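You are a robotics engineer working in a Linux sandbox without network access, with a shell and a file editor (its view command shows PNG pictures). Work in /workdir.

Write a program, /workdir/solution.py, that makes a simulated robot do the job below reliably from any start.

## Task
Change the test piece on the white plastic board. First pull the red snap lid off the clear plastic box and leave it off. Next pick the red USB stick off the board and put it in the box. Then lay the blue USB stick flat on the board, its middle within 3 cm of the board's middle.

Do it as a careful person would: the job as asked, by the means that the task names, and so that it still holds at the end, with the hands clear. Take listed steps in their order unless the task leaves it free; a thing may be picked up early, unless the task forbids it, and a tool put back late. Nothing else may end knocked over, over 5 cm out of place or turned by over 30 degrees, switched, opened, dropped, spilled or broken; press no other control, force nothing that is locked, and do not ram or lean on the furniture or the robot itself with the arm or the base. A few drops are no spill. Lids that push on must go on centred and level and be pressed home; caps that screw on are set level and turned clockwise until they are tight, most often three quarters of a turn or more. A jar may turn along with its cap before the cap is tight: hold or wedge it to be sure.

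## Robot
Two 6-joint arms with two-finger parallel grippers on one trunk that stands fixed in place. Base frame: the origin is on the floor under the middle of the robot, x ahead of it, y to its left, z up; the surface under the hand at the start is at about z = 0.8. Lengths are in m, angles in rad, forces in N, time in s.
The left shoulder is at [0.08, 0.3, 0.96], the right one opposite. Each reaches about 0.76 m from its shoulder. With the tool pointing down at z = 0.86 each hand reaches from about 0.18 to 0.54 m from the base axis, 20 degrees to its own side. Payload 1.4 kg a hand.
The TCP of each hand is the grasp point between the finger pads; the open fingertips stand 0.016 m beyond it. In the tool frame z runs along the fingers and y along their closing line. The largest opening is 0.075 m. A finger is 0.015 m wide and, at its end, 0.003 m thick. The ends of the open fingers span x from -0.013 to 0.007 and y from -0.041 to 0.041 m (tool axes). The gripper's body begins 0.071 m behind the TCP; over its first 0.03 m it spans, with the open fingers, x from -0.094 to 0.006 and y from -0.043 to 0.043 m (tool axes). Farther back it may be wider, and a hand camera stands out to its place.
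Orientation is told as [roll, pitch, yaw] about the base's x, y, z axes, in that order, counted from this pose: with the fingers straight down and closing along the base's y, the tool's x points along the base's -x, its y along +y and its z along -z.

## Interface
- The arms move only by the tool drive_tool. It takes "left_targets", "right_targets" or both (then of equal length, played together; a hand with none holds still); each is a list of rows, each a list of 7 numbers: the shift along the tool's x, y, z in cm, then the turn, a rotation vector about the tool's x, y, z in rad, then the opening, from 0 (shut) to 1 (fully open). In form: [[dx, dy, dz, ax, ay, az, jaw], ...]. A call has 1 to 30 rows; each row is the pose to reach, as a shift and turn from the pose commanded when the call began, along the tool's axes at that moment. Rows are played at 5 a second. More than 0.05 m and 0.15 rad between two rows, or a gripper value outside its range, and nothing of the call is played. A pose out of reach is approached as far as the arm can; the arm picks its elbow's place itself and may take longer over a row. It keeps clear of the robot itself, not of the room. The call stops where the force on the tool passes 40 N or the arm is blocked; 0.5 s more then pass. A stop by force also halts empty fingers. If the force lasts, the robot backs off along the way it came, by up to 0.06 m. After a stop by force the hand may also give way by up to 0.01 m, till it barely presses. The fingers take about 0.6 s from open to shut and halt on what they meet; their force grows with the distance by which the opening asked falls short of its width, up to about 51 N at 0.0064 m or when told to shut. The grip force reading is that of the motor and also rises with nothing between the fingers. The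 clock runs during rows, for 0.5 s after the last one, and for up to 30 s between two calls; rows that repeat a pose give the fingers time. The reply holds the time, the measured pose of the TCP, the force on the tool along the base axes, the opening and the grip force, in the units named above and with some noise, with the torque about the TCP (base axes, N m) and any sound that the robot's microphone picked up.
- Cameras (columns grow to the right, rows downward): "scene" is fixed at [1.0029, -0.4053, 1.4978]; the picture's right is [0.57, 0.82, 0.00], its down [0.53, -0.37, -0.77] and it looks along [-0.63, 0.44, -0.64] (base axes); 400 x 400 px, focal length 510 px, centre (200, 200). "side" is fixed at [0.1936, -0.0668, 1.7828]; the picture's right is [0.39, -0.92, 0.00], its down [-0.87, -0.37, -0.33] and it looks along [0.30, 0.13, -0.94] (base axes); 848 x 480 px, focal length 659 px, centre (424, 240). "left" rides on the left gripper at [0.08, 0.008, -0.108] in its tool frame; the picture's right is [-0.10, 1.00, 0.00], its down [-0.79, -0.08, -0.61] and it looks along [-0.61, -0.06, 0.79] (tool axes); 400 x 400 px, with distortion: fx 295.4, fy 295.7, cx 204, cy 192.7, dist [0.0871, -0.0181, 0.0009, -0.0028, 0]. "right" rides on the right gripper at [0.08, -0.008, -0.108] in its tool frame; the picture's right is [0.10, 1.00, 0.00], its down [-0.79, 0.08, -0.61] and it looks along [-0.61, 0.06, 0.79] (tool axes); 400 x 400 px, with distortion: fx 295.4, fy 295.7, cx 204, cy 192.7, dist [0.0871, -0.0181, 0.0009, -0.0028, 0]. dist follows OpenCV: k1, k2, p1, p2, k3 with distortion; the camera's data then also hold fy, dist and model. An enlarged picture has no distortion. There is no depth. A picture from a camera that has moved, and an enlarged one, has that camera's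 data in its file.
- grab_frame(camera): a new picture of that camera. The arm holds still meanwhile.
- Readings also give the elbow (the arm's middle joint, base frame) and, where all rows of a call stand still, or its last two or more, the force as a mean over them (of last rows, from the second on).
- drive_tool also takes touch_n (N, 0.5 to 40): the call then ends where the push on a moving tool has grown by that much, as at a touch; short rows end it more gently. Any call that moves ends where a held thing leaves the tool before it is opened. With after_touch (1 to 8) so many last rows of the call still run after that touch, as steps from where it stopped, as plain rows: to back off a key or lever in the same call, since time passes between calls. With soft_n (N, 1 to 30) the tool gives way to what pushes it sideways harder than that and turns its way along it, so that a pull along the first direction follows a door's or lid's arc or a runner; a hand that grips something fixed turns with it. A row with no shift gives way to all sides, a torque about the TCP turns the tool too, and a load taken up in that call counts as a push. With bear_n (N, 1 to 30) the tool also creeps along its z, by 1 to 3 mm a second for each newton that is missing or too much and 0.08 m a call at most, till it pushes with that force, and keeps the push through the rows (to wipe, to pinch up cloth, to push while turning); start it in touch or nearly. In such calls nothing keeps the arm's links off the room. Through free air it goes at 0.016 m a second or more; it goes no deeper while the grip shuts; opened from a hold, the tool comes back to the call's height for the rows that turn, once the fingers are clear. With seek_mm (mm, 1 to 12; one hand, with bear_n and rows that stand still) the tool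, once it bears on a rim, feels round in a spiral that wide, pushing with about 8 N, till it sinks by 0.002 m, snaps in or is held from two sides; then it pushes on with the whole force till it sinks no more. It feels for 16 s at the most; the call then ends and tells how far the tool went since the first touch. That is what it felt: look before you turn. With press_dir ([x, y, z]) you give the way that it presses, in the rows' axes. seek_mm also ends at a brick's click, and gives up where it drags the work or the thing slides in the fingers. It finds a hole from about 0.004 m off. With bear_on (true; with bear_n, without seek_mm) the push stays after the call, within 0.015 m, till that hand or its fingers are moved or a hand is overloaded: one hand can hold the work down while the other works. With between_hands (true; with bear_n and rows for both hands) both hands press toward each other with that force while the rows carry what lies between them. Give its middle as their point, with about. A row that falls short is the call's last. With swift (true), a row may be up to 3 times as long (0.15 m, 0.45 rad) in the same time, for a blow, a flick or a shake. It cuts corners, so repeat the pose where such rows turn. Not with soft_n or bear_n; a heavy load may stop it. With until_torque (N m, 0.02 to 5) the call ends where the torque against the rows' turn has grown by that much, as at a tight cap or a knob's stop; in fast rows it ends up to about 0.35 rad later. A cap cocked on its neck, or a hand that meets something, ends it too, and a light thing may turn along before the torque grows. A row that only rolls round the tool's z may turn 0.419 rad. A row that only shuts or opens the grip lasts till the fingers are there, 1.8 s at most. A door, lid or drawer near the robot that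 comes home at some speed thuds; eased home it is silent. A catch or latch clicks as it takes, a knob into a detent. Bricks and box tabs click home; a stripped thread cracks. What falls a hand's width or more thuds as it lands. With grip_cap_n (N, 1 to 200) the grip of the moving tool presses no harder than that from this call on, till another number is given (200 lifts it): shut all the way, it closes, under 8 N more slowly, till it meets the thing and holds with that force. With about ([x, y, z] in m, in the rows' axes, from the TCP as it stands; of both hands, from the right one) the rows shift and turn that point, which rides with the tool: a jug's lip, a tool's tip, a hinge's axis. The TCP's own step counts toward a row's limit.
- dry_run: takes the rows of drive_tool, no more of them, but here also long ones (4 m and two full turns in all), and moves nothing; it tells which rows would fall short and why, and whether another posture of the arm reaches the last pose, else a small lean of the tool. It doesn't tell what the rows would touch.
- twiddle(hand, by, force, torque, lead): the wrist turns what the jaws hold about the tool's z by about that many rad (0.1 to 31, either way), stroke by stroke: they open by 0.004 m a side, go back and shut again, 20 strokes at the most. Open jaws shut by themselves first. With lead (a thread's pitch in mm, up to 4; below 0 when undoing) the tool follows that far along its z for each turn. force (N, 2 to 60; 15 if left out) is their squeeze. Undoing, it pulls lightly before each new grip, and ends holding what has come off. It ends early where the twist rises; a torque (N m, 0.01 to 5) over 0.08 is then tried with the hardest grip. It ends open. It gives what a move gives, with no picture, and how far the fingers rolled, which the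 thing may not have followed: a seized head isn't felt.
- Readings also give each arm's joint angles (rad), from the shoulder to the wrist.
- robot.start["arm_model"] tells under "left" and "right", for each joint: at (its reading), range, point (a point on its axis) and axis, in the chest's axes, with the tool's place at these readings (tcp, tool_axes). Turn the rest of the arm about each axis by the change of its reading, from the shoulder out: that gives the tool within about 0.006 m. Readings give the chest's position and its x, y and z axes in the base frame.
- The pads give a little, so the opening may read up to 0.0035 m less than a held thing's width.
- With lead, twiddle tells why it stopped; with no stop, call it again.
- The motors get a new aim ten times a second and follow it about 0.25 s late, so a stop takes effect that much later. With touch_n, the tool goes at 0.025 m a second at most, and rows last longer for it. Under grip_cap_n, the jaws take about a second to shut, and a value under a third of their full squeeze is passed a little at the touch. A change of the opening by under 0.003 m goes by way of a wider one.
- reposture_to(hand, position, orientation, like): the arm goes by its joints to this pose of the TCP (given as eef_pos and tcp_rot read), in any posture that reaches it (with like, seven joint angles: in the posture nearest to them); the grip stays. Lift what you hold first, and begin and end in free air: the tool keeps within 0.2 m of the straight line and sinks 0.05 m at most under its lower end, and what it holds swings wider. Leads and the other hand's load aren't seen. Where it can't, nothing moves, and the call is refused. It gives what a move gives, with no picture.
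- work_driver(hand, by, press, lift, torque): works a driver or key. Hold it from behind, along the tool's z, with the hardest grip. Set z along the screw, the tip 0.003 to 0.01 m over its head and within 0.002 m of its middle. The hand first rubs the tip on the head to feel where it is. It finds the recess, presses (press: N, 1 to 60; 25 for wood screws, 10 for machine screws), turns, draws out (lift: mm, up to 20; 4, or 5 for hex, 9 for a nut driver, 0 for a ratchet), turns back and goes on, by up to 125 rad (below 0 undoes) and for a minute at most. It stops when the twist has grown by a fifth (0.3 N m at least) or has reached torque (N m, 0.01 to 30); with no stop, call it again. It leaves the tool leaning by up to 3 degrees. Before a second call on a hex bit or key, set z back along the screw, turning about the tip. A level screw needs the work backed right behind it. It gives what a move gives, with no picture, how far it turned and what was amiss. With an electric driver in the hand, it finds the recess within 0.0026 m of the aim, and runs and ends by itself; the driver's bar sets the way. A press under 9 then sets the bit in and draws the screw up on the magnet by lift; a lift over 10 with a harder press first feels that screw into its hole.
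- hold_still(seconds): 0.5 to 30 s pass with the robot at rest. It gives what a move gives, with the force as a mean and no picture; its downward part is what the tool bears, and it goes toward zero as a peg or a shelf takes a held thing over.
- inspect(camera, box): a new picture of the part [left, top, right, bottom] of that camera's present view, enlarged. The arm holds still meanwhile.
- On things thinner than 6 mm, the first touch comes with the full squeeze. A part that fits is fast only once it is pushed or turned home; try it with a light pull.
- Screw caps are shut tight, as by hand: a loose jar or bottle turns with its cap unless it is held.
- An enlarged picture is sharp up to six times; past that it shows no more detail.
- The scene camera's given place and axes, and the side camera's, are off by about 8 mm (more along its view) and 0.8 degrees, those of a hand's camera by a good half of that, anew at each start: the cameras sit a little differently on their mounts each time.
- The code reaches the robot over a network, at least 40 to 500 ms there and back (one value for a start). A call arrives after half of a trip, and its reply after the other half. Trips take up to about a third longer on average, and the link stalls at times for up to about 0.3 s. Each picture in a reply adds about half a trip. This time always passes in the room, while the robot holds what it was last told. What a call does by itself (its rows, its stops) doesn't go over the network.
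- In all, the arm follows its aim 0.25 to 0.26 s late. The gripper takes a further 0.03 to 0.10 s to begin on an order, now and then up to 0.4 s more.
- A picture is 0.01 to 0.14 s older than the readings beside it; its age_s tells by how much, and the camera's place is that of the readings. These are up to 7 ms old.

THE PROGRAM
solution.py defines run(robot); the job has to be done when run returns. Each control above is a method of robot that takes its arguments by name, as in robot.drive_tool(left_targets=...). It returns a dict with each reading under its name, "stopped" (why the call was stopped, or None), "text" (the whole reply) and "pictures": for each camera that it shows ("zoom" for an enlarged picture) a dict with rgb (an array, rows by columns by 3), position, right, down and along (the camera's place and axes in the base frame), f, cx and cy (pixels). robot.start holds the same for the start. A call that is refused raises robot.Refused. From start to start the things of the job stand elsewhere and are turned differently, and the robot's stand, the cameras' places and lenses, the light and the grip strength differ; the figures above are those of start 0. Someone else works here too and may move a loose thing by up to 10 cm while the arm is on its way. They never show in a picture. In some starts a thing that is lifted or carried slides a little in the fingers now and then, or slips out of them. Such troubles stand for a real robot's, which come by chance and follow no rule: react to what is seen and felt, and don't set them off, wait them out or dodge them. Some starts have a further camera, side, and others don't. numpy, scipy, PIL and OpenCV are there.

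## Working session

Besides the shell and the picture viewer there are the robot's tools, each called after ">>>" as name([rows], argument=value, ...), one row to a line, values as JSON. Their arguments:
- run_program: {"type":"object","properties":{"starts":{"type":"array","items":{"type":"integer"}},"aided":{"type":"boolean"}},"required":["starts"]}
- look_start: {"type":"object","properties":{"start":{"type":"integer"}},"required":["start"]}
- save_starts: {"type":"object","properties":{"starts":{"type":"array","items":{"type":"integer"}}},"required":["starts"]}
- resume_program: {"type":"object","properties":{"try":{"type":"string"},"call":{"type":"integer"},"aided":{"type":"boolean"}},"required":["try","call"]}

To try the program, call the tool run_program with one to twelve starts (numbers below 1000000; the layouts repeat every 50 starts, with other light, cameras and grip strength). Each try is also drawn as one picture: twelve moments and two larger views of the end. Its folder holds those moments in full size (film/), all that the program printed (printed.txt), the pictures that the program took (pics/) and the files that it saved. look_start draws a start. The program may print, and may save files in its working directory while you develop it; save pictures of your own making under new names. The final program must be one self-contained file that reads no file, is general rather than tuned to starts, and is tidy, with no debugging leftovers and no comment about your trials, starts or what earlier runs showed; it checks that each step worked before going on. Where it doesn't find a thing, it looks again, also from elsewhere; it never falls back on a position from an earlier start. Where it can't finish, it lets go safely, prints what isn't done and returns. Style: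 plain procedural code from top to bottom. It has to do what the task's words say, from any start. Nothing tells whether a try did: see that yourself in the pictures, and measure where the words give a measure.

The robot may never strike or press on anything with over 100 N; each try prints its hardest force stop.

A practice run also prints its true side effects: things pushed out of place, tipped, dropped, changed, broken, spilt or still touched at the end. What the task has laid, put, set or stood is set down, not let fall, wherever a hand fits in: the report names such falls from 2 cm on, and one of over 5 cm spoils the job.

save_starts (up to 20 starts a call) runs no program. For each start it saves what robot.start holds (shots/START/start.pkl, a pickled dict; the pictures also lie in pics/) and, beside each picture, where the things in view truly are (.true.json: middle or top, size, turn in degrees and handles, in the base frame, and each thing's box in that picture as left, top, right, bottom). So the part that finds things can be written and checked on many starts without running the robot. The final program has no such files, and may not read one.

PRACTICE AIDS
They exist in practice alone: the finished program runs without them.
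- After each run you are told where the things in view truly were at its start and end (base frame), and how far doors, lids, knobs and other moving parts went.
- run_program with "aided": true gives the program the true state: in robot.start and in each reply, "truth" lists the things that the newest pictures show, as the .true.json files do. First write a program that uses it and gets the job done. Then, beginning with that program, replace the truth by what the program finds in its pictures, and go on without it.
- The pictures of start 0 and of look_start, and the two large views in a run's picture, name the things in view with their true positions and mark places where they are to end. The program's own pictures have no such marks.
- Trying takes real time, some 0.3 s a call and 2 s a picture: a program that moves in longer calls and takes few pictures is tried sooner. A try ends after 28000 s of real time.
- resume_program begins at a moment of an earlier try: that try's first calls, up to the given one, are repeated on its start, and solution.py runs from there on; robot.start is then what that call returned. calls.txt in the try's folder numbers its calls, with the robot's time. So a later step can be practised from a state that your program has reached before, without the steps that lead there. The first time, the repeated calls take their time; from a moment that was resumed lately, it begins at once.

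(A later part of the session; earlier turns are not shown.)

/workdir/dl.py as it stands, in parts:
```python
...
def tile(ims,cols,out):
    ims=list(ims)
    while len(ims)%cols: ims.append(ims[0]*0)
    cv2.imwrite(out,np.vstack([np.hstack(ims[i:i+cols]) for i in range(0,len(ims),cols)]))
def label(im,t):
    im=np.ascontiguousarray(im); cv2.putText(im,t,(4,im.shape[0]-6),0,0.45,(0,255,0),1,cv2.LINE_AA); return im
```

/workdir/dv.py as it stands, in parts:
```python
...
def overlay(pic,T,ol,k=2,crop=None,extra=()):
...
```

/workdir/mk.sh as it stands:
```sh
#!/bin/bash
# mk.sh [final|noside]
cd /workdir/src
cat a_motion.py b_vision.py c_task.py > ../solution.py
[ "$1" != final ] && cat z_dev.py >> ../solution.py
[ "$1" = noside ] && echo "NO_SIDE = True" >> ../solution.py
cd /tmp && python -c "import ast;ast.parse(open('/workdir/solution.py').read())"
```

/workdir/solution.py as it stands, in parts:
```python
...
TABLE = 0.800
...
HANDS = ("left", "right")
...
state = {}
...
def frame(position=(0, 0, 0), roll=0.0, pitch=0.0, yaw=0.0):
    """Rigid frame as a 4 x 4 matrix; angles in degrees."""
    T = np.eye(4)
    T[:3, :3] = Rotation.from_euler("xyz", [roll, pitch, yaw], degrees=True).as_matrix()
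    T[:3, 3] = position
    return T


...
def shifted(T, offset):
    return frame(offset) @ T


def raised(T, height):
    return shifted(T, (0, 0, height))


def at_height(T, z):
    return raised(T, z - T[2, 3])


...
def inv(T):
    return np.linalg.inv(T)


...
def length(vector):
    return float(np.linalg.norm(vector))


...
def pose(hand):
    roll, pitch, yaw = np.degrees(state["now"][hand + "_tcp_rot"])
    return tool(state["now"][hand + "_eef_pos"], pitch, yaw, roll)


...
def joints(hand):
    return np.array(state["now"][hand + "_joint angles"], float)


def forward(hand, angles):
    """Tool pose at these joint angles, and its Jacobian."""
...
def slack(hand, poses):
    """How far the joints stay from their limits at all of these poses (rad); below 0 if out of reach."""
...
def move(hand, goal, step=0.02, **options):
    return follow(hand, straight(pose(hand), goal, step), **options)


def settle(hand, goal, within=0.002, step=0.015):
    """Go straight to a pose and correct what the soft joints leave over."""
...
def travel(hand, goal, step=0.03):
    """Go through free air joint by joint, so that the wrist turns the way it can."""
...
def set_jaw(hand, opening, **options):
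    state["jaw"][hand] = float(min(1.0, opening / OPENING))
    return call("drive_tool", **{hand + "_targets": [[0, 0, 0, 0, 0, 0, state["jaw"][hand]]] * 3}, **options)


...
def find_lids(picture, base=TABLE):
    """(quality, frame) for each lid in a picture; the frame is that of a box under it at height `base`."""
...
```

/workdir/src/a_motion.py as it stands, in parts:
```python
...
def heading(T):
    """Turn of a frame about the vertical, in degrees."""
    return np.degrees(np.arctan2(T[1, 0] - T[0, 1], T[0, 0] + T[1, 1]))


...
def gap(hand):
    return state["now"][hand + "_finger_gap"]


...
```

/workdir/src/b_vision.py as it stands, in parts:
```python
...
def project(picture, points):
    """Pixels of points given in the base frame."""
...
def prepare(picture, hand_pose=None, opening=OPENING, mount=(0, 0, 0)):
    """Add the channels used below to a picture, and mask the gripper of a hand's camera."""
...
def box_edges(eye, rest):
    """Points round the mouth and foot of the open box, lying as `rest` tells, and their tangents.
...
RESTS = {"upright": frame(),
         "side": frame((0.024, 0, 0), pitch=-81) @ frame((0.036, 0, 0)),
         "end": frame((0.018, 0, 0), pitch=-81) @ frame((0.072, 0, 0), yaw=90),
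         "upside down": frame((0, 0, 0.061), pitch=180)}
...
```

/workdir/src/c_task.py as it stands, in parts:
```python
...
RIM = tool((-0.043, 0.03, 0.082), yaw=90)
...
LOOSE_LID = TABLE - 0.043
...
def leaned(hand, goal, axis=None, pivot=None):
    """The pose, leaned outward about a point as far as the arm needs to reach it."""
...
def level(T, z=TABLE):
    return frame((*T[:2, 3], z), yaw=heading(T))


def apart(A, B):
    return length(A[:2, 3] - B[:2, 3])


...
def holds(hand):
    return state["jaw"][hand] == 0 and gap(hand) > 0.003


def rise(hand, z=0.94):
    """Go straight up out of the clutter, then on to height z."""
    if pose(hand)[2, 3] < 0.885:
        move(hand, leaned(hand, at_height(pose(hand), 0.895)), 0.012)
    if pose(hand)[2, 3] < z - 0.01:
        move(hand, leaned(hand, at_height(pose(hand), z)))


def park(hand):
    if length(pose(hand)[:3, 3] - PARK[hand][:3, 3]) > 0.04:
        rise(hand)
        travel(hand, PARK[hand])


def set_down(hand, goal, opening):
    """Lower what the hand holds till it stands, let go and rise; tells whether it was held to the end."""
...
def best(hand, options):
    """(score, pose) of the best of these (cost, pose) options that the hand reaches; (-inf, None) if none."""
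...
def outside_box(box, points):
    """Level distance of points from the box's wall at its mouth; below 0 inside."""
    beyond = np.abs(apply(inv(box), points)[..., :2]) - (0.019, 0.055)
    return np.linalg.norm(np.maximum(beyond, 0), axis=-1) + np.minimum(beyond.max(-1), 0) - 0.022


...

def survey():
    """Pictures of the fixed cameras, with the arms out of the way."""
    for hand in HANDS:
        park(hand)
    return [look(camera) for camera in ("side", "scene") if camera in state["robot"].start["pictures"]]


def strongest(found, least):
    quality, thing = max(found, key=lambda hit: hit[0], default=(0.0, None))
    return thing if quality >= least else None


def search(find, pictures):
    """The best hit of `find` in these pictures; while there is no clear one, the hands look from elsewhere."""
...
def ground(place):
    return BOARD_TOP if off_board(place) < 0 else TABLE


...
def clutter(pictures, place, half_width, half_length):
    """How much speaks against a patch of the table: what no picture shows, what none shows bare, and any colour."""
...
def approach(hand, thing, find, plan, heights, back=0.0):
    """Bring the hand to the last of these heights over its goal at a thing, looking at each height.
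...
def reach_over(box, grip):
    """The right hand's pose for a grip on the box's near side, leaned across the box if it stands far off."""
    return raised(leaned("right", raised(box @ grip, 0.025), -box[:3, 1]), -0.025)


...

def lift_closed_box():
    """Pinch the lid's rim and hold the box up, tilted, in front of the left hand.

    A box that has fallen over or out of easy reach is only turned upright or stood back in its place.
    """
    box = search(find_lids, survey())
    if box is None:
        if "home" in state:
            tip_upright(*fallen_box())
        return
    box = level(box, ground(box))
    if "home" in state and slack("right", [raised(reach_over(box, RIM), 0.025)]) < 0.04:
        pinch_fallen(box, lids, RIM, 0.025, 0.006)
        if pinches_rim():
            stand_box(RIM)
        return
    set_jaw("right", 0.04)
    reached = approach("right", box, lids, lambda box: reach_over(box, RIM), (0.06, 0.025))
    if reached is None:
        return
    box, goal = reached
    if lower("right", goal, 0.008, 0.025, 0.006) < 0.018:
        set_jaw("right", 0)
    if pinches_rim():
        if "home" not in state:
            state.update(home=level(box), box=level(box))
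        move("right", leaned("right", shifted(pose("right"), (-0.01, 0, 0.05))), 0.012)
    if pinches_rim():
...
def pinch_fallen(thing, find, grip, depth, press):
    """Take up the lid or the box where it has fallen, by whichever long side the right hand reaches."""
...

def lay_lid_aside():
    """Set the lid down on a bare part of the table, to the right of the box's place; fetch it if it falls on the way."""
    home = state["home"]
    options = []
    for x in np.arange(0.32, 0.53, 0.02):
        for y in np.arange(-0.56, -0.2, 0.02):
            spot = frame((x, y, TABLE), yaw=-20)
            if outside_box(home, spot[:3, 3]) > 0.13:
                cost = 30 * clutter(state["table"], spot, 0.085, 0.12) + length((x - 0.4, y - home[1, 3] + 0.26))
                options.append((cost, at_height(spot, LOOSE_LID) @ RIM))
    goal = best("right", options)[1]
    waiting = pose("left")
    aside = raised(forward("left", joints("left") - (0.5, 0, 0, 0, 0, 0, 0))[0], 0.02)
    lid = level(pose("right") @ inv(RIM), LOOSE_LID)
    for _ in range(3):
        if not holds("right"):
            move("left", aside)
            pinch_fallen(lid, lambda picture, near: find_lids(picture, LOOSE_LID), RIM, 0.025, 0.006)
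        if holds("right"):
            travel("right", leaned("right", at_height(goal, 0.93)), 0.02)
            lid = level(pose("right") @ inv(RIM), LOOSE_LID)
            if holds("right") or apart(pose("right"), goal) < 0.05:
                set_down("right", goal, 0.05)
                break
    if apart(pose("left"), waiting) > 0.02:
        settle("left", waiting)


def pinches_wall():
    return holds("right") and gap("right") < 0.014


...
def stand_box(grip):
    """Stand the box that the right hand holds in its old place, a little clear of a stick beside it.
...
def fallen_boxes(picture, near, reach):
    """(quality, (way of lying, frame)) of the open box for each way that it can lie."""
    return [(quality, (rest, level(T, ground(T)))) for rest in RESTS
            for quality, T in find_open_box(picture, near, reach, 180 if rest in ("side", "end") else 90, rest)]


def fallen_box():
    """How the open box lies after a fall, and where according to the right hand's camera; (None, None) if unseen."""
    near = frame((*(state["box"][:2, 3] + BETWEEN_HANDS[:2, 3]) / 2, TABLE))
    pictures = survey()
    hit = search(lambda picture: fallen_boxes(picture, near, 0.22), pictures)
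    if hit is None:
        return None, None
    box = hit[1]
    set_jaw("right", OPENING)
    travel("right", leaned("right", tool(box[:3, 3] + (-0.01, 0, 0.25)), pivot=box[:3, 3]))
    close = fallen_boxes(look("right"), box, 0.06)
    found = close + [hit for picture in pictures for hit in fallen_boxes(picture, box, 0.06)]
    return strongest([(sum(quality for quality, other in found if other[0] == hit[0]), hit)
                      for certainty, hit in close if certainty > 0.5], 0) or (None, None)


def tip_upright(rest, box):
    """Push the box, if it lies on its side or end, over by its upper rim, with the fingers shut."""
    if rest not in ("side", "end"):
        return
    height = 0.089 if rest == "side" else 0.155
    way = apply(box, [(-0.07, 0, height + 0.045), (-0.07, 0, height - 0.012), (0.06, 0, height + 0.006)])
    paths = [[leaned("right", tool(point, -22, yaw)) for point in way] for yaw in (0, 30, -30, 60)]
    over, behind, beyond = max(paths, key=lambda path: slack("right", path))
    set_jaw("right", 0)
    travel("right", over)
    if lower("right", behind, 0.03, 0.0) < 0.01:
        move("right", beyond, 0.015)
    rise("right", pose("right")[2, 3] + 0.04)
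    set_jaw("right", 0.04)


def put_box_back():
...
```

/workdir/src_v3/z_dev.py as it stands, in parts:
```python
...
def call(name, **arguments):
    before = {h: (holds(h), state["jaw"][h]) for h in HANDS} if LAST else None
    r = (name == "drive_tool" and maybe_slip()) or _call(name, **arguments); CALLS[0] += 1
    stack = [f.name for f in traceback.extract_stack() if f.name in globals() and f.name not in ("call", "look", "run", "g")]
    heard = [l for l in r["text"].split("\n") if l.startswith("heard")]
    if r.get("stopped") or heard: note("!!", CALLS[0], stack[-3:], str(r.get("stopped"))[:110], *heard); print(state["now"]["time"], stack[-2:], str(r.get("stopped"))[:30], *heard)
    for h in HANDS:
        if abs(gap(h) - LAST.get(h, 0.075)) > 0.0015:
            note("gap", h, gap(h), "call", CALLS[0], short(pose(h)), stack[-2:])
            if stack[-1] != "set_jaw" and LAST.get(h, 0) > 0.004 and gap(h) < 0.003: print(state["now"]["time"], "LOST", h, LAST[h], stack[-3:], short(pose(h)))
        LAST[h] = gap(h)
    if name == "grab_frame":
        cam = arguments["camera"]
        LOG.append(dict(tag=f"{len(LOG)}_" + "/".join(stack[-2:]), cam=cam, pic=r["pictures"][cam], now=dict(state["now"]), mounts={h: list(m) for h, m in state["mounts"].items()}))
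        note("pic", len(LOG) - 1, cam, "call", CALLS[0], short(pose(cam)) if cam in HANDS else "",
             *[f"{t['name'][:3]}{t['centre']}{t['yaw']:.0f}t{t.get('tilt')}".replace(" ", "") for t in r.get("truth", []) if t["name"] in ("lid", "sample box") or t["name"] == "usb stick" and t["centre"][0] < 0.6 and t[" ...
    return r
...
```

```bash
cd /workdir && python - <<'EOF'
s=open('src/c_task.py').read()
s=s.replace('''def survey():
    """Pictures of the fixed cameras, with the arms out of the way."""
    for hand in HANDS:
        park(hand)
''','''def survey(hands=HANDS):
    """Pictures of the fixed cameras, with the arms out of the way."""
    for hand in hands:
        park(hand)
''')
a=s.index('def lay_lid_aside'); b=s.index('def pinches_wall')
new='''def lid_goal():
    """The right hand's pose for laying the lid on a bare part of the table, to the right of the box's place."""
    home = state["home"]
    options = []
    for x in np.arange(0.32, 0.53, 0.02):
        for y in np.arange(-0.56, -0.2, 0.02):
            spot = frame((x, y, TABLE), yaw=-20)
            if outside_box(home, spot[:3, 3]) > 0.13:
                cost = 30 * clutter(state["table"], spot, 0.085, 0.12) + length((x - 0.4, y - home[1, 3] + 0.26))
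                options.append((cost, at_height(spot, LOOSE_LID) @ RIM))
    return best("right", options)[1]


def loose_lids(picture, near):
    return find_lids(picture, ground(near) - LID_UNDERSIDE)


def lay_lid_aside():
    """Set the lid down. If it falls on the way, the left hand swings aside and the right one fetches it."""
    goal = lid_goal()
    waiting = pose("left")
    aside = raised(forward("left", joints("left") - (0.5, 0, 0, 0, 0, 0, 0))[0], 0.02)
    for _ in range(3):
        if not holds("right"):
            below = level(pose("right") @ inv(RIM), LOOSE_LID)
            move("left", aside)
            seen = strongest([hit for picture in survey(["right"]) for hit in loose_lids(picture, below)], 0.5)
            pinch_fallen(below if seen is None else seen, loose_lids, RIM, 0.025, 0.006)
        if holds("right"):
            travel("right", leaned("right", at_height(goal, 0.93)), 0.02)
            if holds("right") or apart(pose("right"), goal) < 0.05:
                set_down("right", goal, 0.05)
                break
    if apart(pose("left"), waiting) > 0.02:
        settle("left", waiting)


'''
s=s[:a]+new+s[b:]
s=s.replace('''    return find_lids(picture, ground(near) - LID_UNDERSIDE)''','''    return find_lids(picture, LOOSE_LID + ground(near) - TABLE)''')
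open('src/c_task.py','w').write(s)
EOF
./mk.sh; cat >> solution.py <<'EOF'
SLIPS = {(500, -105): [("lay_lid_aside/travel", "right", 0)], (489, -170): [("lay_lid_aside/travel", "right", 0)], (450, -230): [("grip_underside", "right", 2)]}
lay_blue_on_board = lambda: True
_gu = grip_underside; FIRST = [True]
def grip_underside():
    x = state["home"][0, 3]
    if FIRST and (x < 0.43 or x > 0.53):
        FIRST.pop()
        travel("right", frame((0.40, -0.10, 0.96), pitch=-20) @ frame(-RIM[:3, 3]) @ RIM)
        travel("right", frame((0.42, -0.12, 0.87), pitch=-68) @ frame(-RIM[:3, 3]) @ RIM); set_jaw("right", 0.04)
        move("right", shifted(pose("right"), (-0.04, 0, 0.06)))
    else: _gu()
EOF
```

```text
(no output)
```

>>> run_program(starts=[155,157,154,160,164], aided=true)

```text
start 155: the program ran to its end; ended at 389 s after 274 calls; force stops 0; side effects: none; picture: runs/030_start155/film.png
truly, at the start (base frame, m): sample box middle [0.5, -0.105, 0.83], turned -90.0 degrees; usb stick middle [0.339, 0.202, 0.817], turned 178.0 degrees; usb stick middle [0.384, -0.138, 0.804], turned -90.0 degrees; white plastic board middle [0.41, 0.23, 0.806], turned 178.0 degrees; camera target plate middle [0.278, 0.372, 0.813], turned 177.0 degrees; lid middle [0.5, -0.105, 0.859], turned -90.0 degrees; usb stick middle [0.69, -0.285, 0.804], turned -94.0 degrees; dowel pin middle [0.714, -0.211, 0.829], turned -90.0 degrees; dowel pin middle [0.714, -0.159, 0.829], turned -90.0 degrees; red test lead middle [0.745, 0.244, 0.803]; pin stand middle [0.74, -0.185, 0.809], turned -90.0 degrees; dowel pin middle [0.766, -0.159, 0.829], turned -90.0 degrees
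truly, at the end (base frame, m): sample box middle [0.513, -0.104, 0.83], turned -90.0 degrees; usb stick middle [0.516, -0.091, 0.808], turned -101.0 degrees; usb stick middle [0.382, -0.138, 0.804], turned -91.0 degrees; white plastic board middle [0.41, 0.23, 0.806], turned 178.0 degrees; camera target plate middle [0.278, 0.372, 0.813], turned 177.0 degrees; lid middle [0.485, -0.269, 0.808], turned 112.0 degrees
99.8 ['open_box', 'pull_lid'] None heard: pop
104.8 ['travel', 'follow'] emulated
104.8 LOST right 0.0107 ['lay_lid_aside', 'travel', 'follow'] <0.382 -0.079 1.033 h89 t51>
Done.
time 388.6 calls 274 pics 52 {'left': array([-0., -2.,  2.]), 'right': array([0., 3., 1.])}

start 157: the program ran to its end; ended at 374 s after 222 calls; force stops 0; side effects: none; picture: runs/030_start157/film.png
truly, at the start (base frame, m): sample box middle [0.489, -0.17, 0.83], turned -90.0 degrees; usb stick middle [0.418, 0.203, 0.817], turned 88.0 degrees; usb stick middle [0.35, -0.116, 0.804], turned -90.0 degrees; white plastic board middle [0.446, 0.132, 0.806], turned 88.0 degrees; lid middle [0.489, -0.17, 0.859], turned -90.0 degrees; camera target plate middle [0.587, 0.264, 0.813], turned 88.0 degrees; usb stick middle [0.679, -0.35, 0.804], turned -94.0 degrees; usb stick middle [0.684, -0.455, 0.804], turned -87.0 degrees; usb stick middle [0.734, -0.355, 0.804], turned -85.0 degrees; usb stick middle [0.739, -0.45, 0.804], turned -96.0 degrees; dowel pin middle [0.764, -0.211, 0.829], turned -90.0 degrees; dowel pin middle [0.764, -0.159, 0.829], turned -90.0 degrees; usb stick middle [0.789, -0.35, 0.804], turned -102.0 degrees; red test lead middle [0.795, 0.244, 0.803]; pin stand middle [0.79, -0.185, 0.809], turned -90.0 degrees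; dowel pin middle [0.816, -0.211, 0.829], turned -90.0 degrees
truly, at the end (base frame, m): sample box middle [0.484, -0.169, 0.839], turned -81.0 degrees; usb stick middle [0.505, -0.176, 0.816], turned -79.0 degrees; usb stick middle [0.35, -0.116, 0.804], turned -90.0 degrees; white plastic board middle [0.446, 0.132, 0.806], turned 88.0 degrees; lid middle [0.433, -0.292, 0.808], turned 100.0 degrees
87.2 ['open_box', 'pull_lid'] None heard: pop
92.6 ['travel', 'follow'] emulated
92.6 LOST right 0.0109 ['lay_lid_aside', 'travel', 'follow'] <0.381 -0.079 1.032 h90 t51>
Done.
time 373.1 calls 222 pics 40 {'left': array([ 6.,  1., -7.]), 'right': array([ 9.,  3., -8.])}

start 154: the program ran to its end; ended at 492 s after 329 calls; force stops 0; side effects: none; picture: runs/030_start154/film.png
truly, at the start (base frame, m): sample box middle [0.45, -0.23, 0.83], turned -90.0 degrees; usb stick middle [0.42, 0.115, 0.817], turned 3.0 degrees; usb stick middle [0.327, -0.177, 0.804], turned -90.0 degrees; white plastic board middle [0.352, 0.081, 0.806], turned 3.0 degrees; lid middle [0.45, -0.23, 0.859], turned -90.0 degrees; red test lead middle [0.695, 0.244, 0.803]; camera target plate middle [0.495, -0.049, 0.813], turned 2.0 degrees; usb stick middle [0.64, -0.41, 0.804], turned -94.0 degrees; dowel pin middle [0.664, -0.211, 0.829], turned -90.0 degrees; dowel pin middle [0.664, -0.159, 0.829], turned -90.0 degrees; crimp pin middle [0.704, 0.044, 0.803], turned -59.0 degrees; pin stand middle [0.69, -0.185, 0.809], turned -90.0 degrees; usb stick middle [0.645, -0.515, 0.804], turned -87.0 degrees; usb stick middle [0.695, -0.415, 0.804], turned -85.0 degrees; dowel pin middle [0.716, -0.211, 0.829], turned -90.0 degrees; dowel pin middle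 [0.716, -0.159, 0.829], turned -90.0 degrees
truly, at the end (base frame, m): sample box middle [0.447, -0.236, 0.83], turned -91.0 degrees; usb stick middle [0.446, -0.244, 0.808], turned 93.0 degrees; usb stick middle [0.327, -0.177, 0.804], turned -90.0 degrees; white plastic board middle [0.352, 0.081, 0.806], turned 3.0 degrees; lid middle [0.411, -0.508, 0.813], turned -108.0 degrees; usb stick middle [0.645, -0.515, 0.804], turned -87.0 degrees; usb stick middle [0.64, -0.41, 0.804], turned -94.0 degrees
truly, parts that move: bench scale tare button slides from 0 (shut) to 2 (open) mm: -0 at the start, -0 to -0 on the way, -0 at the end
67.6 ['move', 'follow'] emulated
67.6 LOST right 0.011 ['grip_underside', 'move', 'follow'] <0.383 -0.048 1.009 h88 t51>
327.5 ['open_box', 'pull_lid'] None heard: pop
Done.
time 491.3 calls 329 pics 53 {'left': array([-3.,  2., -2.]), 'right': array([-0.,  4., -1.])}

start 160: the program ran to its end; ended at 321 s after 224 calls; force stops 0; side effects: none; picture: runs/030_start160/film.png
truly, at the start (base frame, m): sample box middle [0.416, -0.22, 0.83], turned -90.0 degrees; usb stick middle [0.455, 0.094, 0.817], turned -85.0 degrees; usb stick middle [0.326, -0.256, 0.804], turned -90.0 degrees; white plastic board middle [0.418, 0.161, 0.806], turned -85.0 degrees; lid middle [0.416, -0.22, 0.859], turned -90.0 degrees; usb stick middle [0.606, -0.4, 0.804], turned -94.0 degrees; camera target plate middle [0.294, 0.013, 0.813], turned -85.0 degrees; pin stand middle [0.74, -0.235, 0.809], turned -90.0 degrees; red test lead middle [0.745, 0.194, 0.803]; crimp pin middle [0.815, 0.396, 0.803], turned 68.0 degrees
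truly, at the end (base frame, m): sample box middle [0.421, -0.223, 0.83], turned -91.0 degrees; usb stick middle [0.419, -0.236, 0.808], turned 92.0 degrees; usb stick middle [0.326, -0.256, 0.804], turned -90.0 degrees; white plastic board middle [0.418, 0.161, 0.806], turned -84.0 degrees; lid middle [0.379, -0.488, 0.813], turned -113.0 degrees; usb stick middle [0.611, -0.505, 0.804], turned -87.0 degrees; usb stick middle [0.666, -0.5, 0.804], turned -96.0 degrees
120.5 ['open_box', 'pull_lid'] None heard: pop
Done.
time 320.5 calls 224 pics 37 {'left': array([-8.,  1.,  4.]), 'right': array([-2., -6., -6.])}

start 164: the program ran to its end; ended at 651 s after 255 calls; force stops 0; side effects: tub tipped; tub was pushed out of place; picture: runs/030_start164/film.png
truly, at the start (base frame, m): sample box middle [0.55, -0.117, 0.83], turned -90.0 degrees; usb stick middle [0.403, 0.169, 0.817], turned 178.0 degrees; usb stick middle [0.353, -0.119, 0.804], turned -90.0 degrees; white plastic board middle [0.474, 0.197, 0.806], turned 178.0 degrees; camera target plate middle [0.342, 0.339, 0.813], turned 177.0 degrees; lid middle [0.55, -0.117, 0.859], turned -90.0 degrees; usb stick middle [0.74, -0.297, 0.804], turned -94.0 degrees; usb stick middle [0.745, -0.402, 0.804], turned -87.0 degrees; dowel pin middle [0.764, -0.211, 0.829], turned -90.0 degrees; dowel pin middle [0.764, -0.159, 0.829], turned -90.0 degrees; usb stick middle [0.795, -0.302, 0.804], turned -85.0 degrees; red test lead middle [0.795, 0.244, 0.803]; pin stand middle [0.79, -0.185, 0.809], turned -90.0 degrees; usb stick middle [0.8, -0.397, 0.804], turned -96.0 degrees; dowel pin middle [0.816, -0.211, 0.829], turned -90.0 degrees; dowel pin middle [0.816, -0.159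, 0.829], turned -90.0 degrees
truly, at the end (base frame, m): sample box middle [0.58, -0.137, 0.842], turned -97.0 degrees; usb stick middle [0.403, 0.169, 0.817], turned 178.0 degrees; usb stick middle [0.353, -0.119, 0.804], turned -90.0 degrees; white plastic board middle [0.474, 0.197, 0.806], turned 178.0 degrees; camera target plate middle [0.342, 0.339, 0.813], turned 177.0 degrees
Not done: take the lid off the box; put the red stick in the box; lay the blue stick on the board
time 650.9 calls 255 pics 85 {'left': array([ 2., -1., -4.]), 'right': array([-2.,  2., -0.])}
```

```bash
cd /workdir && for r in 155 157; do echo "== $r"; sed 's/  */ /g' runs/030_start$r/trace.txt | awk '/EMULATED/{f=1} />hand_over_box/{f=0} f' | grep -v "search" | sed -E 's/ (sam|usb)\[[^ ]*//g' | cut -c1-140 | head -26; done
```

```text
== 155
 100.7 EMULATED SLIP lay_lid_aside/travel right <0.382 -0.080 1.030 h90 t51>
 104.8 !! 81 ['lay_lid_aside', 'travel', 'follow'] emulated
 104.8 gap right 0.0 call 81 <0.382 -0.079 1.033 h89 t51> ['travel', 'follow']
 113.5 pic 24 side call 84 lid[0.451,-0.276,0.808]113t180
 113.5 pic 25 scene call 85 lid[0.451,-0.276,0.808]113t180
 113.5 find_lids pic 0.757 = [[0.617 <0.455 -0.265 0.757 h23 t0>]]
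 113.5 find_lids pic 0.757 = [[0.826 <0.452 -0.279 0.757 h26 t0>]]
 113.5 >pinch_fallen <0.452 -0.279 0.757 h26 t0> <-0.043 0.030 0.082 h0 t0> 0.025 0.006
 115.8 gap right 0.04 call 86 <0.272 -0.549 0.991 h14 t6> ['pinch_fallen', 'set_jaw']
 115.8 >approach right <0.452 -0.279 0.757 h26 t0> [0.040] 0.030
 120.8 pic 26 right call 88 <0.462 -0.305 0.946 h139 t1> lid[0.451,-0.276,0.808]113t180
 120.8 find_lids pic 0.757 = [[0.741 <0.464 -0.259 0.750 h26 t4>]]
 124.6 pic 27 right call 91 <0.422 -0.281 0.868 h-29 t4> lid[0.451,-0.276,0.808]113t180
 124.6 find_lids pic 0.757 = [[0.900 <0.455 -0.261 0.759 h26 t3>]]
 128.1 approach = [<0.455 -0.261 0.759 h26 t3> <0.405 -0.250 0.842 h-11 t3>]
 139.6 lower right <0.405 -0.250 0.842 h-11 t3> 0.008 0.025 0.006 = -0.016
 141.1 gap right 0.0022 call 108 <0.409 -0.250 0.825 h110 t2> ['pinch_fallen', 'set_jaw']
 142.7 gap right 0.0403 call 109 <0.401 -0.255 0.826 h36 t4> ['pinch_fallen', 'set_jaw']
 152.8 pic 28 side call 114 lid[0.468,-0.273,0.808]113t180
 152.8 pic 29 scene call 115 lid[0.468,-0.273,0.808]113t180
 152.8 find_lids pic 0.757 = [[0.717 <0.472 -0.261 0.757 h24 t0>]]
 152.8 find_lids pic 0.757 = [[0.791 <0.469 -0.276 0.757 h26 t0>]]
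 152.8 >pinch_fallen <0.469 -0.276 0.757 h26 t0> <-0.043 0.030 0.082 h0 t0> 0.025 0.006
 154.6 >approach right <0.469 -0.276 0.757 h26 t0> [0.040] 0.030
 159.6 pic 30 right call 118 <0.482 -0.304 0.955 h-126 t1> lid[0.468,-0.273,0.808]113t180
 159.6 find_lids pic 0.757 = [[0.685 <0.483 -0.257 0.750 h25 t5>]]
== 157
 88.3 EMULATED SLIP lay_lid_aside/travel right <0.380 -0.080 1.027 h91 t50>
 92.6 !! 59 ['lay_lid_aside', 'travel', 'follow'] emulated
 92.6 gap right 0.0 call 59 <0.381 -0.079 1.032 h90 t51> ['travel', 'follow']
 101.6 pic 16 side call 62 lid[0.404,-0.276,0.808]87t180
 101.6 pic 17 scene call 63 lid[0.404,-0.276,0.808]87t180
 101.6 find_lids pic 0.757 = [[0.717 <0.403 -0.274 0.757 h-1 t0>]]
 101.6 find_lids pic 0.757 = [[0.780 <0.414 -0.286 0.757 h-5 t0>] [0.333 <0.411 -0.248 0.757 h87 t0>]]
 101.6 >pinch_fallen <0.414 -0.286 0.757 h-5 t0> <-0.043 0.030 0.082 h0 t0> 0.025 0.006
 104.5 gap right 0.0401 call 64 <0.270 -0.548 0.990 h13 t6> ['pinch_fallen', 'set_jaw']
 104.5 >approach right <0.414 -0.286 0.757 h-5 t0> [0.040] 0.030
 108.7 pic 18 right call 66 <0.414 -0.314 0.949 h31 t0> lid[0.404,-0.276,0.808]87t180
 108.7 find_lids pic 0.757 = [[0.870 <0.412 -0.264 0.748 h-0 t2>]]
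 113.2 pic 19 right call 69 <0.366 -0.266 0.869 h-23 t2> lid[0.404,-0.276,0.808]87t180
 113.2 find_lids pic 0.757 = [[0.950 <0.413 -0.261 0.745 h-0 t4>]]
 115.9 approach = [<0.413 -0.261 0.745 h-0 t4> <0.364 -0.233 0.825 h-60 t4>]
 126.0 lower right <0.364 -0.233 0.825 h-60 t4> 0.008 0.025 0.006 = -0.003
 127.5 gap right 0.002 call 80 <0.371 -0.234 0.824 h-87 t7> ['pinch_fallen', 'set_jaw']
 129.0 gap right 0.0398 call 81 <0.368 -0.234 0.821 h-86 t7> ['pinch_fallen', 'set_jaw']
 139.3 pic 20 side call 86 
 139.3 pic 21 scene call 87 
 139.3 find_lids pic 0.757 = [[0.750 <0.422 -0.278 0.757 h1 t0>]]
 139.3 find_lids pic 0.757 = [[0.902 <0.433 -0.289 0.757 h-3 t0>] [0.283 <0.411 -0.252 0.757 h-90 t0>]]
 139.3 >pinch_fallen <0.433 -0.289 0.757 h-3 t0> <-0.043 0.030 0.082 h0 t0> 0.025 0.006
 141.9 >approach right <0.433 -0.289 0.757 h-3 t0> [0.040] 0.030
 146.1 pic 22 right call 90 <0.431 -0.316 0.950 h86 t1>
 146.1 find_lids pic 0.757 = [[0.851 <0.429 -0.269 0.749 h1 t4>]]
```

```bash
cd /workdir && sed 's/  */ /g' runs/030_start164/trace.txt | awk '$1>=50' | grep -E "fallen_box =|tip_upright|lower|pic [0-9]+ side|find_lids pic.*<" | sed -E 's/ (lid|usb)\[[^ ]*//g' | cut -c1-140 | head -24; echo; sed 's/  */ /g' runs/030_start160/trace.txt | awk '$1>=45 && $1<=120' | grep -E "fallen_box =|tip_upright|lower|pic [0-9]+ side" | sed -E 's/ (lid|usb)\[[^ ]*//g' | cut -c1-140 | head; echo; sed 's/  */ /g' runs/030_start154/trace.txt | awk '$1>=67 && $1<=330' | grep -E "lift_closed|pinch_fallen|stand_box|lower|approach =|pic [0-9]+ side" | sed -E 's/ (lid|usb)\[[^ ]*//g' | cut -c1-120 | grep -v gap
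```

```text
 72.0 pic 8 side call 39 sam[0.58,-0.137,0.842]-97t76
 72.0 find_lids pic = [[0.433 <0.648 -0.129 0.800 h-9 t0>]]
 86.5 find_lids pic = [[0.620 <0.668 -0.118 0.807 h-7 t2>] [0.148 <0.655 -0.113 0.799 h84 t2>]]
 134.7 find_lids pic = [[0.275 <0.599 -0.138 0.795 h-28 t3>] [0.041 <0.625 -0.177 0.805 h34 t2>]]
 155.1 pic 19 side call 70 sam[0.58,-0.137,0.842]-97t76
 155.1 find_lids pic = [[0.433 <0.648 -0.129 0.800 h-9 t0>]]
 169.6 find_lids pic = [[0.514 <0.604 -0.135 0.786 h4 t9>] [0.192 <0.647 -0.117 0.801 h81 t3>]]
 217.6 find_lids pic = [[0.260 <0.602 -0.139 0.796 h-34 t3>] [0.043 <0.625 -0.168 0.804 h40 t1>]]
 237.2 pic 30 side call 101 sam[0.58,-0.137,0.842]-97t76
 237.2 find_lids pic = [[0.433 <0.648 -0.129 0.800 h-9 t0>]]
 251.6 find_lids pic = [[0.664 <0.667 -0.119 0.807 h-7 t2>] [0.154 <0.649 -0.119 0.801 h77 t2>]]
 299.5 find_lids pic = [[0.255 <0.601 -0.136 0.793 h-26 t4>] [0.037 <0.600 -0.195 0.797 h35 t1>]]
 319.7 pic 41 side call 132 sam[0.58,-0.137,0.842]-97t76
 319.7 find_lids pic = [[0.433 <0.648 -0.129 0.800 h-9 t0>]]
 334.0 find_lids pic = [[0.583 <0.668 -0.116 0.807 h-7 t2>] [0.231 <0.645 -0.118 0.803 h79 t3>]]
 381.9 find_lids pic = [[0.275 <0.603 -0.138 0.794 h-31 t1>] [0.022 <0.632 -0.166 0.803 h46 t2>]]
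 402.3 pic 52 side call 163 sam[0.58,-0.137,0.842]-97t76
 402.3 find_lids pic = [[0.433 <0.648 -0.129 0.800 h-9 t0>]]
 416.6 find_lids pic = [[0.583 <0.668 -0.116 0.807 h-7 t2>] [0.231 <0.653 -0.114 0.801 h85 t1>]]
 464.6 find_lids pic = [[0.377 <0.585 -0.136 0.796 h-9 t2>] [0.093 <0.600 -0.194 0.795 h40 t3>]]
 485.1 pic 63 side call 194 sam[0.58,-0.137,0.842]-97t76
 485.1 find_lids pic = [[0.433 <0.648 -0.129 0.800 h-9 t0>]]
 499.5 find_lids pic = [[0.583 <0.667 -0.116 0.807 h-6 t2>] [0.231 <0.641 -0.124 0.806 h74 t3>]]
 547.3 find_lids pic = [[0.235 <0.601 -0.139 0.797 h-34 t2>] [0.021 <0.634 -0.181 0.809 h32 t3>]]

 67.7 pic 8 side call 44 sam[0.564,-0.147,0.83]-71t0
 87.9 lower right <0.518 -0.122 0.881 h125 t3> 0.008 0.025 0.006 = 0.001

 74.1 >lift_closed_box
 84.7 pic 10 side call 49 sam[0.442,0.054,0.848]-96t4
 105.9 approach = [<0.443 0.053 0.815 h-7 t4> <0.407 0.083 0.900 h-81 t22>]
 114.8 lower right <0.407 0.083 0.900 h-81 t22> 0.008 0.025 0.006 = -0.008
 119.6 >lift_closed_box
 129.4 pic 15 side call 80 sam[0.444,0.051,0.848]-100t4
 152.1 approach = [<0.446 0.052 0.814 h-11 t4> <0.413 0.084 0.900 h-88 t27>]
 160.1 lower right <0.413 0.084 0.900 h-88 t27> 0.008 0.025 0.006 = -0.011
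 164.2 >lift_closed_box
 174.0 pic 20 side call 111 sam[0.444,0.047,0.848]-104t4
 193.1 approach = [<0.448 0.046 0.813 h-15 t4> <0.418 0.081 0.899 h-98 t36>]
 203.2 lower right <0.418 0.081 0.899 h-98 t36> 0.008 0.025 0.006 = -0.021
 207.4 >lift_closed_box
 217.4 pic 25 side call 141 sam[0.452,0.039,0.843]-112t0
 217.4 >pinch_fallen <0.461 0.025 0.813 h-21 t0> <-0.043 0.030 0.082 h0 t0> 0.025 0.006
 233.5 approach = [<0.451 0.038 0.810 h-22 t3> <0.426 0.081 0.894 h39 t20>]
 239.1 lower right <0.426 0.081 0.894 h39 t20> 0.008 0.025 0.006 = -0.001
 242.4 >stand_box <-0.043 0.030 0.082 h0 t0>
 261.6 lower right <0.404 -0.201 0.882 h0 t0> 0.008 0.030 = 0.004
 266.4 stand_box = True
 267.7 >lift_closed_box
 272.0 pic 29 side call 177 sam[0.451,-0.241,0.83]-89t0
 287.6 approach = [<0.447 -0.243 0.794 h-0 t2> <0.406 -0.213 0.877 h-95 t2>]
 294.7 lower right <0.406 -0.213 0.877 h-95 t2> 0.008 0.025 0.006 = 0.000
```

```bash
cd /workdir && cat > t.py <<'EOF'
from dv import *
import collections
C=collections.Counter()
for d in glob.glob('runs/0[23]*/trace.txt'):
    for l in open(d):
        m=re.search(r'gap (left|right) (\S+)',l)
        if m and float(m[2])<0.006: C[m[2]]+=1
print(sorted(C.items()))
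L=pickle.load(open('runs/030_start164/log.pkl','rb'))
state['board']=frame((0.474,0.197,0.813))
def prep2(e):
    if e['cam'] not in HANDS: return prepare(e['pic'])
    state['now']=e['now']; h=e['cam']
    return prepare(e['pic'],pose(h),gap(h),np.median(e['mounts'][h],0))
ims=[]
for i in (8,9,10,13,14):
    p=prep2(L[i]); r=fallen_boxes(p,frame((0.47,-0.08,0.8)),0.22); print(i,L[i]['cam'],[(round(q,2),k,T[:2,3].round(3).tolist(),round(heading(T))) for q,(k,T) in r])
    if r:
        q,(k,T)=max(r,key=lambda h:h[0])
        def ol(eye):
            a,t=box_edges(eye,RESTS[k]); return a[t.any(1)],t[t.any(1)]
        u,v=project(p,np.array([[0.58,-0.137,0.84]]))[0]; h,w=p['rgb'].shape[:2]; u=np.clip(u,100,w-100); v=np.clip(v,100,h-100)
        ims.append(label(cv2.resize(overlay(p,T,ol,k=2,crop=(u-100,v-100,u+100,v+100)),(320,320)),k))
tile(ims,5,'v/a.png')
EOF
python t.py
```

```text
[('0.0', 30), ('0.002', 2), ('0.0022', 1), ('0.0026', 1), ('0.0054', 1), ('0.0058', 2)]
8 side [(0.66, 'upright', [0.593, -0.148], -6), (0.97, 'side', [0.58, -0.142], 173), (0.63, 'end', [0.578, -0.107], 171), (0.64, 'upside down', [0.602, -0.14], -8)]
9 scene [(0.89, 'upright', [0.611, -0.132], -7), (0.93, 'side', [0.608, -0.129], 174), (0.84, 'end', [0.647, -0.099], -1), (0.83, 'upside down', [0.603, -0.126], -9)]
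10 left [(0.22, 'upright', [0.277, 0.02], 24), (0.45, 'side', [0.273, 0.006], -175), (0.23, 'end', [0.572, -0.04], 126), (0.21, 'upside down', [0.636, -0.077], 60)]
13 right [(0.21, 'upright', [0.538, -0.194], -6), (0.69, 'side', [0.538, -0.21], 175), (0.49, 'end', [0.561, -0.241], -133), (0.23, 'upside down', [0.599, -0.149], -24)]
14 left [(0.25, 'upright', [0.451, 0.122], 54), (0.23, 'side', [0.461, 0.136], 60), (0.22, 'end', [0.423, 0.134], -42), (0.23, 'upside down', [0.435, 0.105], 36)]
```

View /workdir/v/a.png

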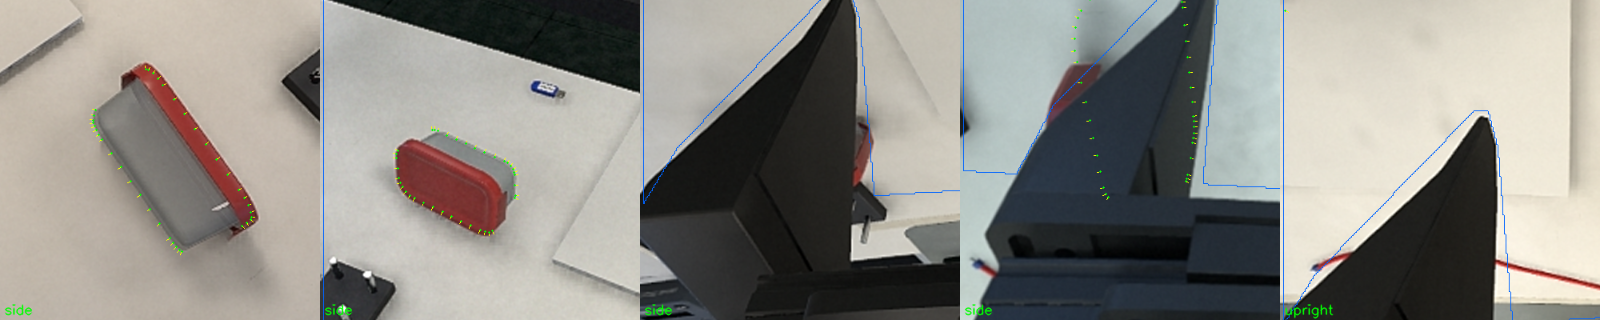

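```bash
cd /workdir && python - <<'EOF'
s=open('src/c_task.py').read()
a=s.index('def lift_closed_box'); b=s.index('    set_jaw("right", 0.04)\n    reached = approach("right", box, lids')
new='''def lift_closed_box():
    """Pinch the lid's rim and hold the box up, tilted, in front of the left hand.

    A box that has fallen over or far from its place is only turned upright or stood back.
    """
    pictures = survey()
    if "home" in state and strongest([hit for picture in pictures for hit in find_lids(picture)], 0.7) is None:
        if tip_upright(*fallen_box()):
            return
        pictures = survey()
    box = search(find_lids, pictures)
    if box is None:
        return
    box = level(box, ground(box))
    if "home" in state and (apart(box, state["home"]) > 0.1 or slack("right", [reach_over(box, RIM)]) < 0.04):
        pinch_fallen(box, lids, RIM, 0.025, 0.006)
        if holds("right"):
            stand_box(RIM)
        return
'''
s=s[:a]+new+s[b:]
s=s.replace('''    """Push the box, if it lies on its side or end, over by its upper rim, with the fingers shut."""
    if rest not in ("side", "end"):
        return
''','''    """Push the box over by its upper rim, with the fingers shut; tells whether it lay on its side or end."""
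    if rest not in ("side", "end"):
        return False
''')
s=s.replace('''    rise("right", pose("right")[2, 3] + 0.04)
    set_jaw("right", 0.04)
''','''    rise("right", pose("right")[2, 3] + 0.04)
    set_jaw("right", 0.04)
    return True
''')
s=s.replace('gap(hand) > 0.003','gap(hand) > 0.0012')
s=s.replace('''    """How the open box lies after a fall''','''    """How the box lies after a fall''')
s=s.replace('''of the open box for each way that it can lie''','''of the box for each way that it can lie''')
open('src/c_task.py','w').write(s)
EOF
sed -i 's/gap(h) < 0.003: print/gap(h) < 0.001: print/' src/z_dev.py
tail -11 solution.py > /tmp/extra.py; head -2 /tmp/extra.py | cut -c1-100; ./mk.sh; grep -A100 '^SLIPS' /tmp/extra.py >> solution.py; tail -12 solution.py | cut -c1-100; grep -n "holds(" src/c_task.py | wc -l
```

```text
SLIPS = {(500, -105): [("lay_lid_aside/travel", "right", 0)], (489, -170): [("lay_lid_aside/travel",
lay_blue_on_board = lambda: True
    find_workplace, take_lid_off = setup, first
SLIPS = {(500, -105): [("lay_lid_aside/travel", "right", 0)], (489, -170): [("lay_lid_aside/travel",
lay_blue_on_board = lambda: True
_gu = grip_underside; FIRST = [True]
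def grip_underside():
    x = state["home"][0, 3]
    if FIRST and (x < 0.43 or x > 0.53):
        FIRST.pop()
        travel("right", frame((0.40, -0.10, 0.96), pitch=-20) @ frame(-RIM[:3, 3]) @ RIM)
        travel("right", frame((0.42, -0.12, 0.87), pitch=-68) @ frame(-RIM[:3, 3]) @ RIM); set_jaw("
        move("right", shifted(pose("right"), (-0.04, 0, 0.06)))
    else: _gu()
21
```

>>> run_program(starts=[157,154,164,161], aided=true)

```text
start 157: the program ran to its end; ended at 365 s after 220 calls; force stops 0; side effects: none; picture: runs/031_start157/film.png
truly, at the start (base frame, m): sample box middle [0.489, -0.17, 0.83], turned -90.0 degrees; usb stick middle [0.418, 0.203, 0.817], turned 88.0 degrees; usb stick middle [0.35, -0.116, 0.804], turned -90.0 degrees; white plastic board middle [0.446, 0.132, 0.806], turned 88.0 degrees; lid middle [0.489, -0.17, 0.859], turned -90.0 degrees; camera target plate middle [0.587, 0.264, 0.813], turned 88.0 degrees; usb stick middle [0.679, -0.35, 0.804], turned -94.0 degrees; usb stick middle [0.684, -0.455, 0.804], turned -87.0 degrees; usb stick middle [0.734, -0.355, 0.804], turned -85.0 degrees; usb stick middle [0.739, -0.45, 0.804], turned -96.0 degrees; dowel pin middle [0.764, -0.211, 0.829], turned -90.0 degrees; dowel pin middle [0.764, -0.159, 0.829], turned -90.0 degrees; usb stick middle [0.789, -0.35, 0.804], turned -102.0 degrees; red test lead middle [0.795, 0.244, 0.803]; pin stand middle [0.79, -0.185, 0.809], turned -90.0 degrees; dowel pin middle [0.816, -0.211, 0.829], turned -90.0 degrees
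truly, at the end (base frame, m): 
87.8 ['open_box', 'pull_lid'] None heard: pop
93.2 ['travel', 'follow'] emulated
93.2 LOST right 0.0109 ['lay_lid_aside', 'travel', 'follow'] <0.380 -0.081 1.034 h89 t51>
Done.
time 364.4 calls 220 pics 37 {'left': array([ 6.,  1., -7.]), 'right': array([ 9.,  3., -9.])}

start 154: the program ran to its end; ended at 359 s after 229 calls; force stops 0; side effects: none; picture: runs/031_start154/film.png
truly, at the start (base frame, m): sample box middle [0.45, -0.23, 0.83], turned -90.0 degrees; usb stick middle [0.42, 0.115, 0.817], turned 3.0 degrees; usb stick middle [0.327, -0.177, 0.804], turned -90.0 degrees; white plastic board middle [0.352, 0.081, 0.806], turned 3.0 degrees; lid middle [0.45, -0.23, 0.859], turned -90.0 degrees; red test lead middle [0.695, 0.244, 0.803]; camera target plate middle [0.495, -0.049, 0.813], turned 2.0 degrees; usb stick middle [0.64, -0.41, 0.804], turned -94.0 degrees; dowel pin middle [0.664, -0.211, 0.829], turned -90.0 degrees; dowel pin middle [0.664, -0.159, 0.829], turned -90.0 degrees; crimp pin middle [0.704, 0.044, 0.803], turned -59.0 degrees; pin stand middle [0.69, -0.185, 0.809], turned -90.0 degrees; usb stick middle [0.645, -0.515, 0.804], turned -87.0 degrees; usb stick middle [0.695, -0.415, 0.804], turned -85.0 degrees; dowel pin middle [0.716, -0.211, 0.829], turned -90.0 degrees; dowel pin middle [0.716, -0.159, 0.829], turned -90.0 degrees
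truly, at the end (base frame, m): sample box middle [0.449, -0.235, 0.83], turned -91.0 degrees; usb stick middle [0.447, -0.243, 0.808], turned 91.0 degrees; usb stick middle [0.327, -0.177, 0.804], turned -90.0 degrees; white plastic board middle [0.352, 0.081, 0.806], turned 3.0 degrees; lid middle [0.408, -0.509, 0.813], turned -109.0 degrees; usb stick middle [0.645, -0.515, 0.804], turned -87.0 degrees; usb stick middle [0.64, -0.41, 0.804], turned -94.0 degrees
truly, parts that move: bench scale tare button slides from 0 (shut) to 2 (open) mm: -0 at the start, -0 to -0 on the way, -0 at the end
67.3 ['move', 'follow'] emulated
67.3 LOST right 0.0108 ['grip_underside', 'move', 'follow'] <0.381 -0.047 1.011 h88 t51>
198.1 ['open_box', 'pull_lid'] None heard: pop
Done.
time 358.0 calls 229 pics 39 {'left': array([-3.,  2., -2.]), 'right': array([-0.,  4., -2.])}

start 164: the program ran to its end; ended at 391 s after 245 calls; force stops 0; side effects: none; picture: runs/031_start164/film.png
truly, at the start (base frame, m): sample box middle [0.55, -0.117, 0.83], turned -90.0 degrees; usb stick middle [0.403, 0.169, 0.817], turned 178.0 degrees; usb stick middle [0.353, -0.119, 0.804], turned -90.0 degrees; white plastic board middle [0.474, 0.197, 0.806], turned 178.0 degrees; camera target plate middle [0.342, 0.339, 0.813], turned 177.0 degrees; lid middle [0.55, -0.117, 0.859], turned -90.0 degrees; usb stick middle [0.74, -0.297, 0.804], turned -94.0 degrees; usb stick middle [0.745, -0.402, 0.804], turned -87.0 degrees; dowel pin middle [0.764, -0.211, 0.829], turned -90.0 degrees; dowel pin middle [0.764, -0.159, 0.829], turned -90.0 degrees; usb stick middle [0.795, -0.302, 0.804], turned -85.0 degrees; red test lead middle [0.795, 0.244, 0.803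]; pin stand middle [0.79, -0.185, 0.809], turned -90.0 degrees; usb stick middle [0.8, -0.397, 0.804], turned -96.0 degrees; dowel pin middle [0.816, -0.211, 0.829], turned -90.0 degrees; dowel pin middle [0.816, -0.159, 0.829], turned -90.0 degrees
truly, at the end (base frame, m): sample box middle [0.528, -0.125, 0.83], turned -91.0 degrees; usb stick middle [0.528, -0.119, 0.808], turned -91.0 degrees; usb stick middle [0.353, -0.119, 0.804], turned -90.0 degrees; white plastic board middle [0.474, 0.197, 0.806], turned 178.0 degrees; camera target plate middle [0.342, 0.339, 0.813], turned 177.0 degrees; lid middle [0.433, -0.369, 0.813], turned -107.0 degrees
139.3 ['open_box', 'pull_lid'] None heard: pop
Done.
time 390.5 calls 245 pics 41 {'left': array([ 2.,  0., -3.]), 'right': array([-2.,  2., -1.])}

start 161: the program ran to its end; ended at 307 s after 210 calls; force stops 0; side effects: none; picture: runs/031_start161/film.png
truly, at the start (base frame, m): sample box middle [0.5, -0.114, 0.83], turned -90.0 degrees; usb stick middle [0.568, 0.259, 0.817], turned -20.0 degrees; usb stick middle [0.402, -0.095, 0.804], turned -90.0 degrees; white plastic board middle [0.492, 0.254, 0.806], turned -20.0 degrees; lid middle [0.5, -0.114, 0.859], turned -90.0 degrees; camera target plate middle [0.574, 0.079, 0.813], turned -20.0 degrees; usb stick middle [0.69, -0.294, 0.804], turned -94.0 degrees; usb stick middle [0.695, -0.399, 0.804], turned -87.0 degrees; dowel pin middle [0.714, -0.211, 0.829], turned -90.0 degrees; dowel pin middle [0.714, -0.159, 0.829], turned -90.0 degrees; usb stick middle [0.745, -0.299, 0.804], turned -85.0 degrees; red test lead middle [0.745, 0.244, 0.803]; pin stand middle [0.74, -0.185, 0.809], turned -90.0 degrees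; usb stick middle [0.75, -0.394, 0.804], turned -96.0 degrees; dowel pin middle [0.766, -0.211, 0.829], turned -90.0 degrees; dowel pin middle [0.766, -0.159, 0.829], turned -90.0 degrees
truly, at the end (base frame, m): sample box middle [0.506, -0.119, 0.83], turned -90.0 degrees; usb stick middle [0.502, -0.127, 0.808], turned 91.0 degrees; usb stick middle [0.402, -0.095, 0.804], turned -90.0 degrees; white plastic board middle [0.492, 0.254, 0.806], turned -20.0 degrees; lid middle [0.405, -0.387, 0.813], turned -109.0 degrees
76.4 ['open_box', 'pull_lid'] None heard: pop
Done.
time 306.9 calls 210 pics 37 {'left': array([-5.,  0., 12.]), 'right': array([ 2., -1., 10.])}
```

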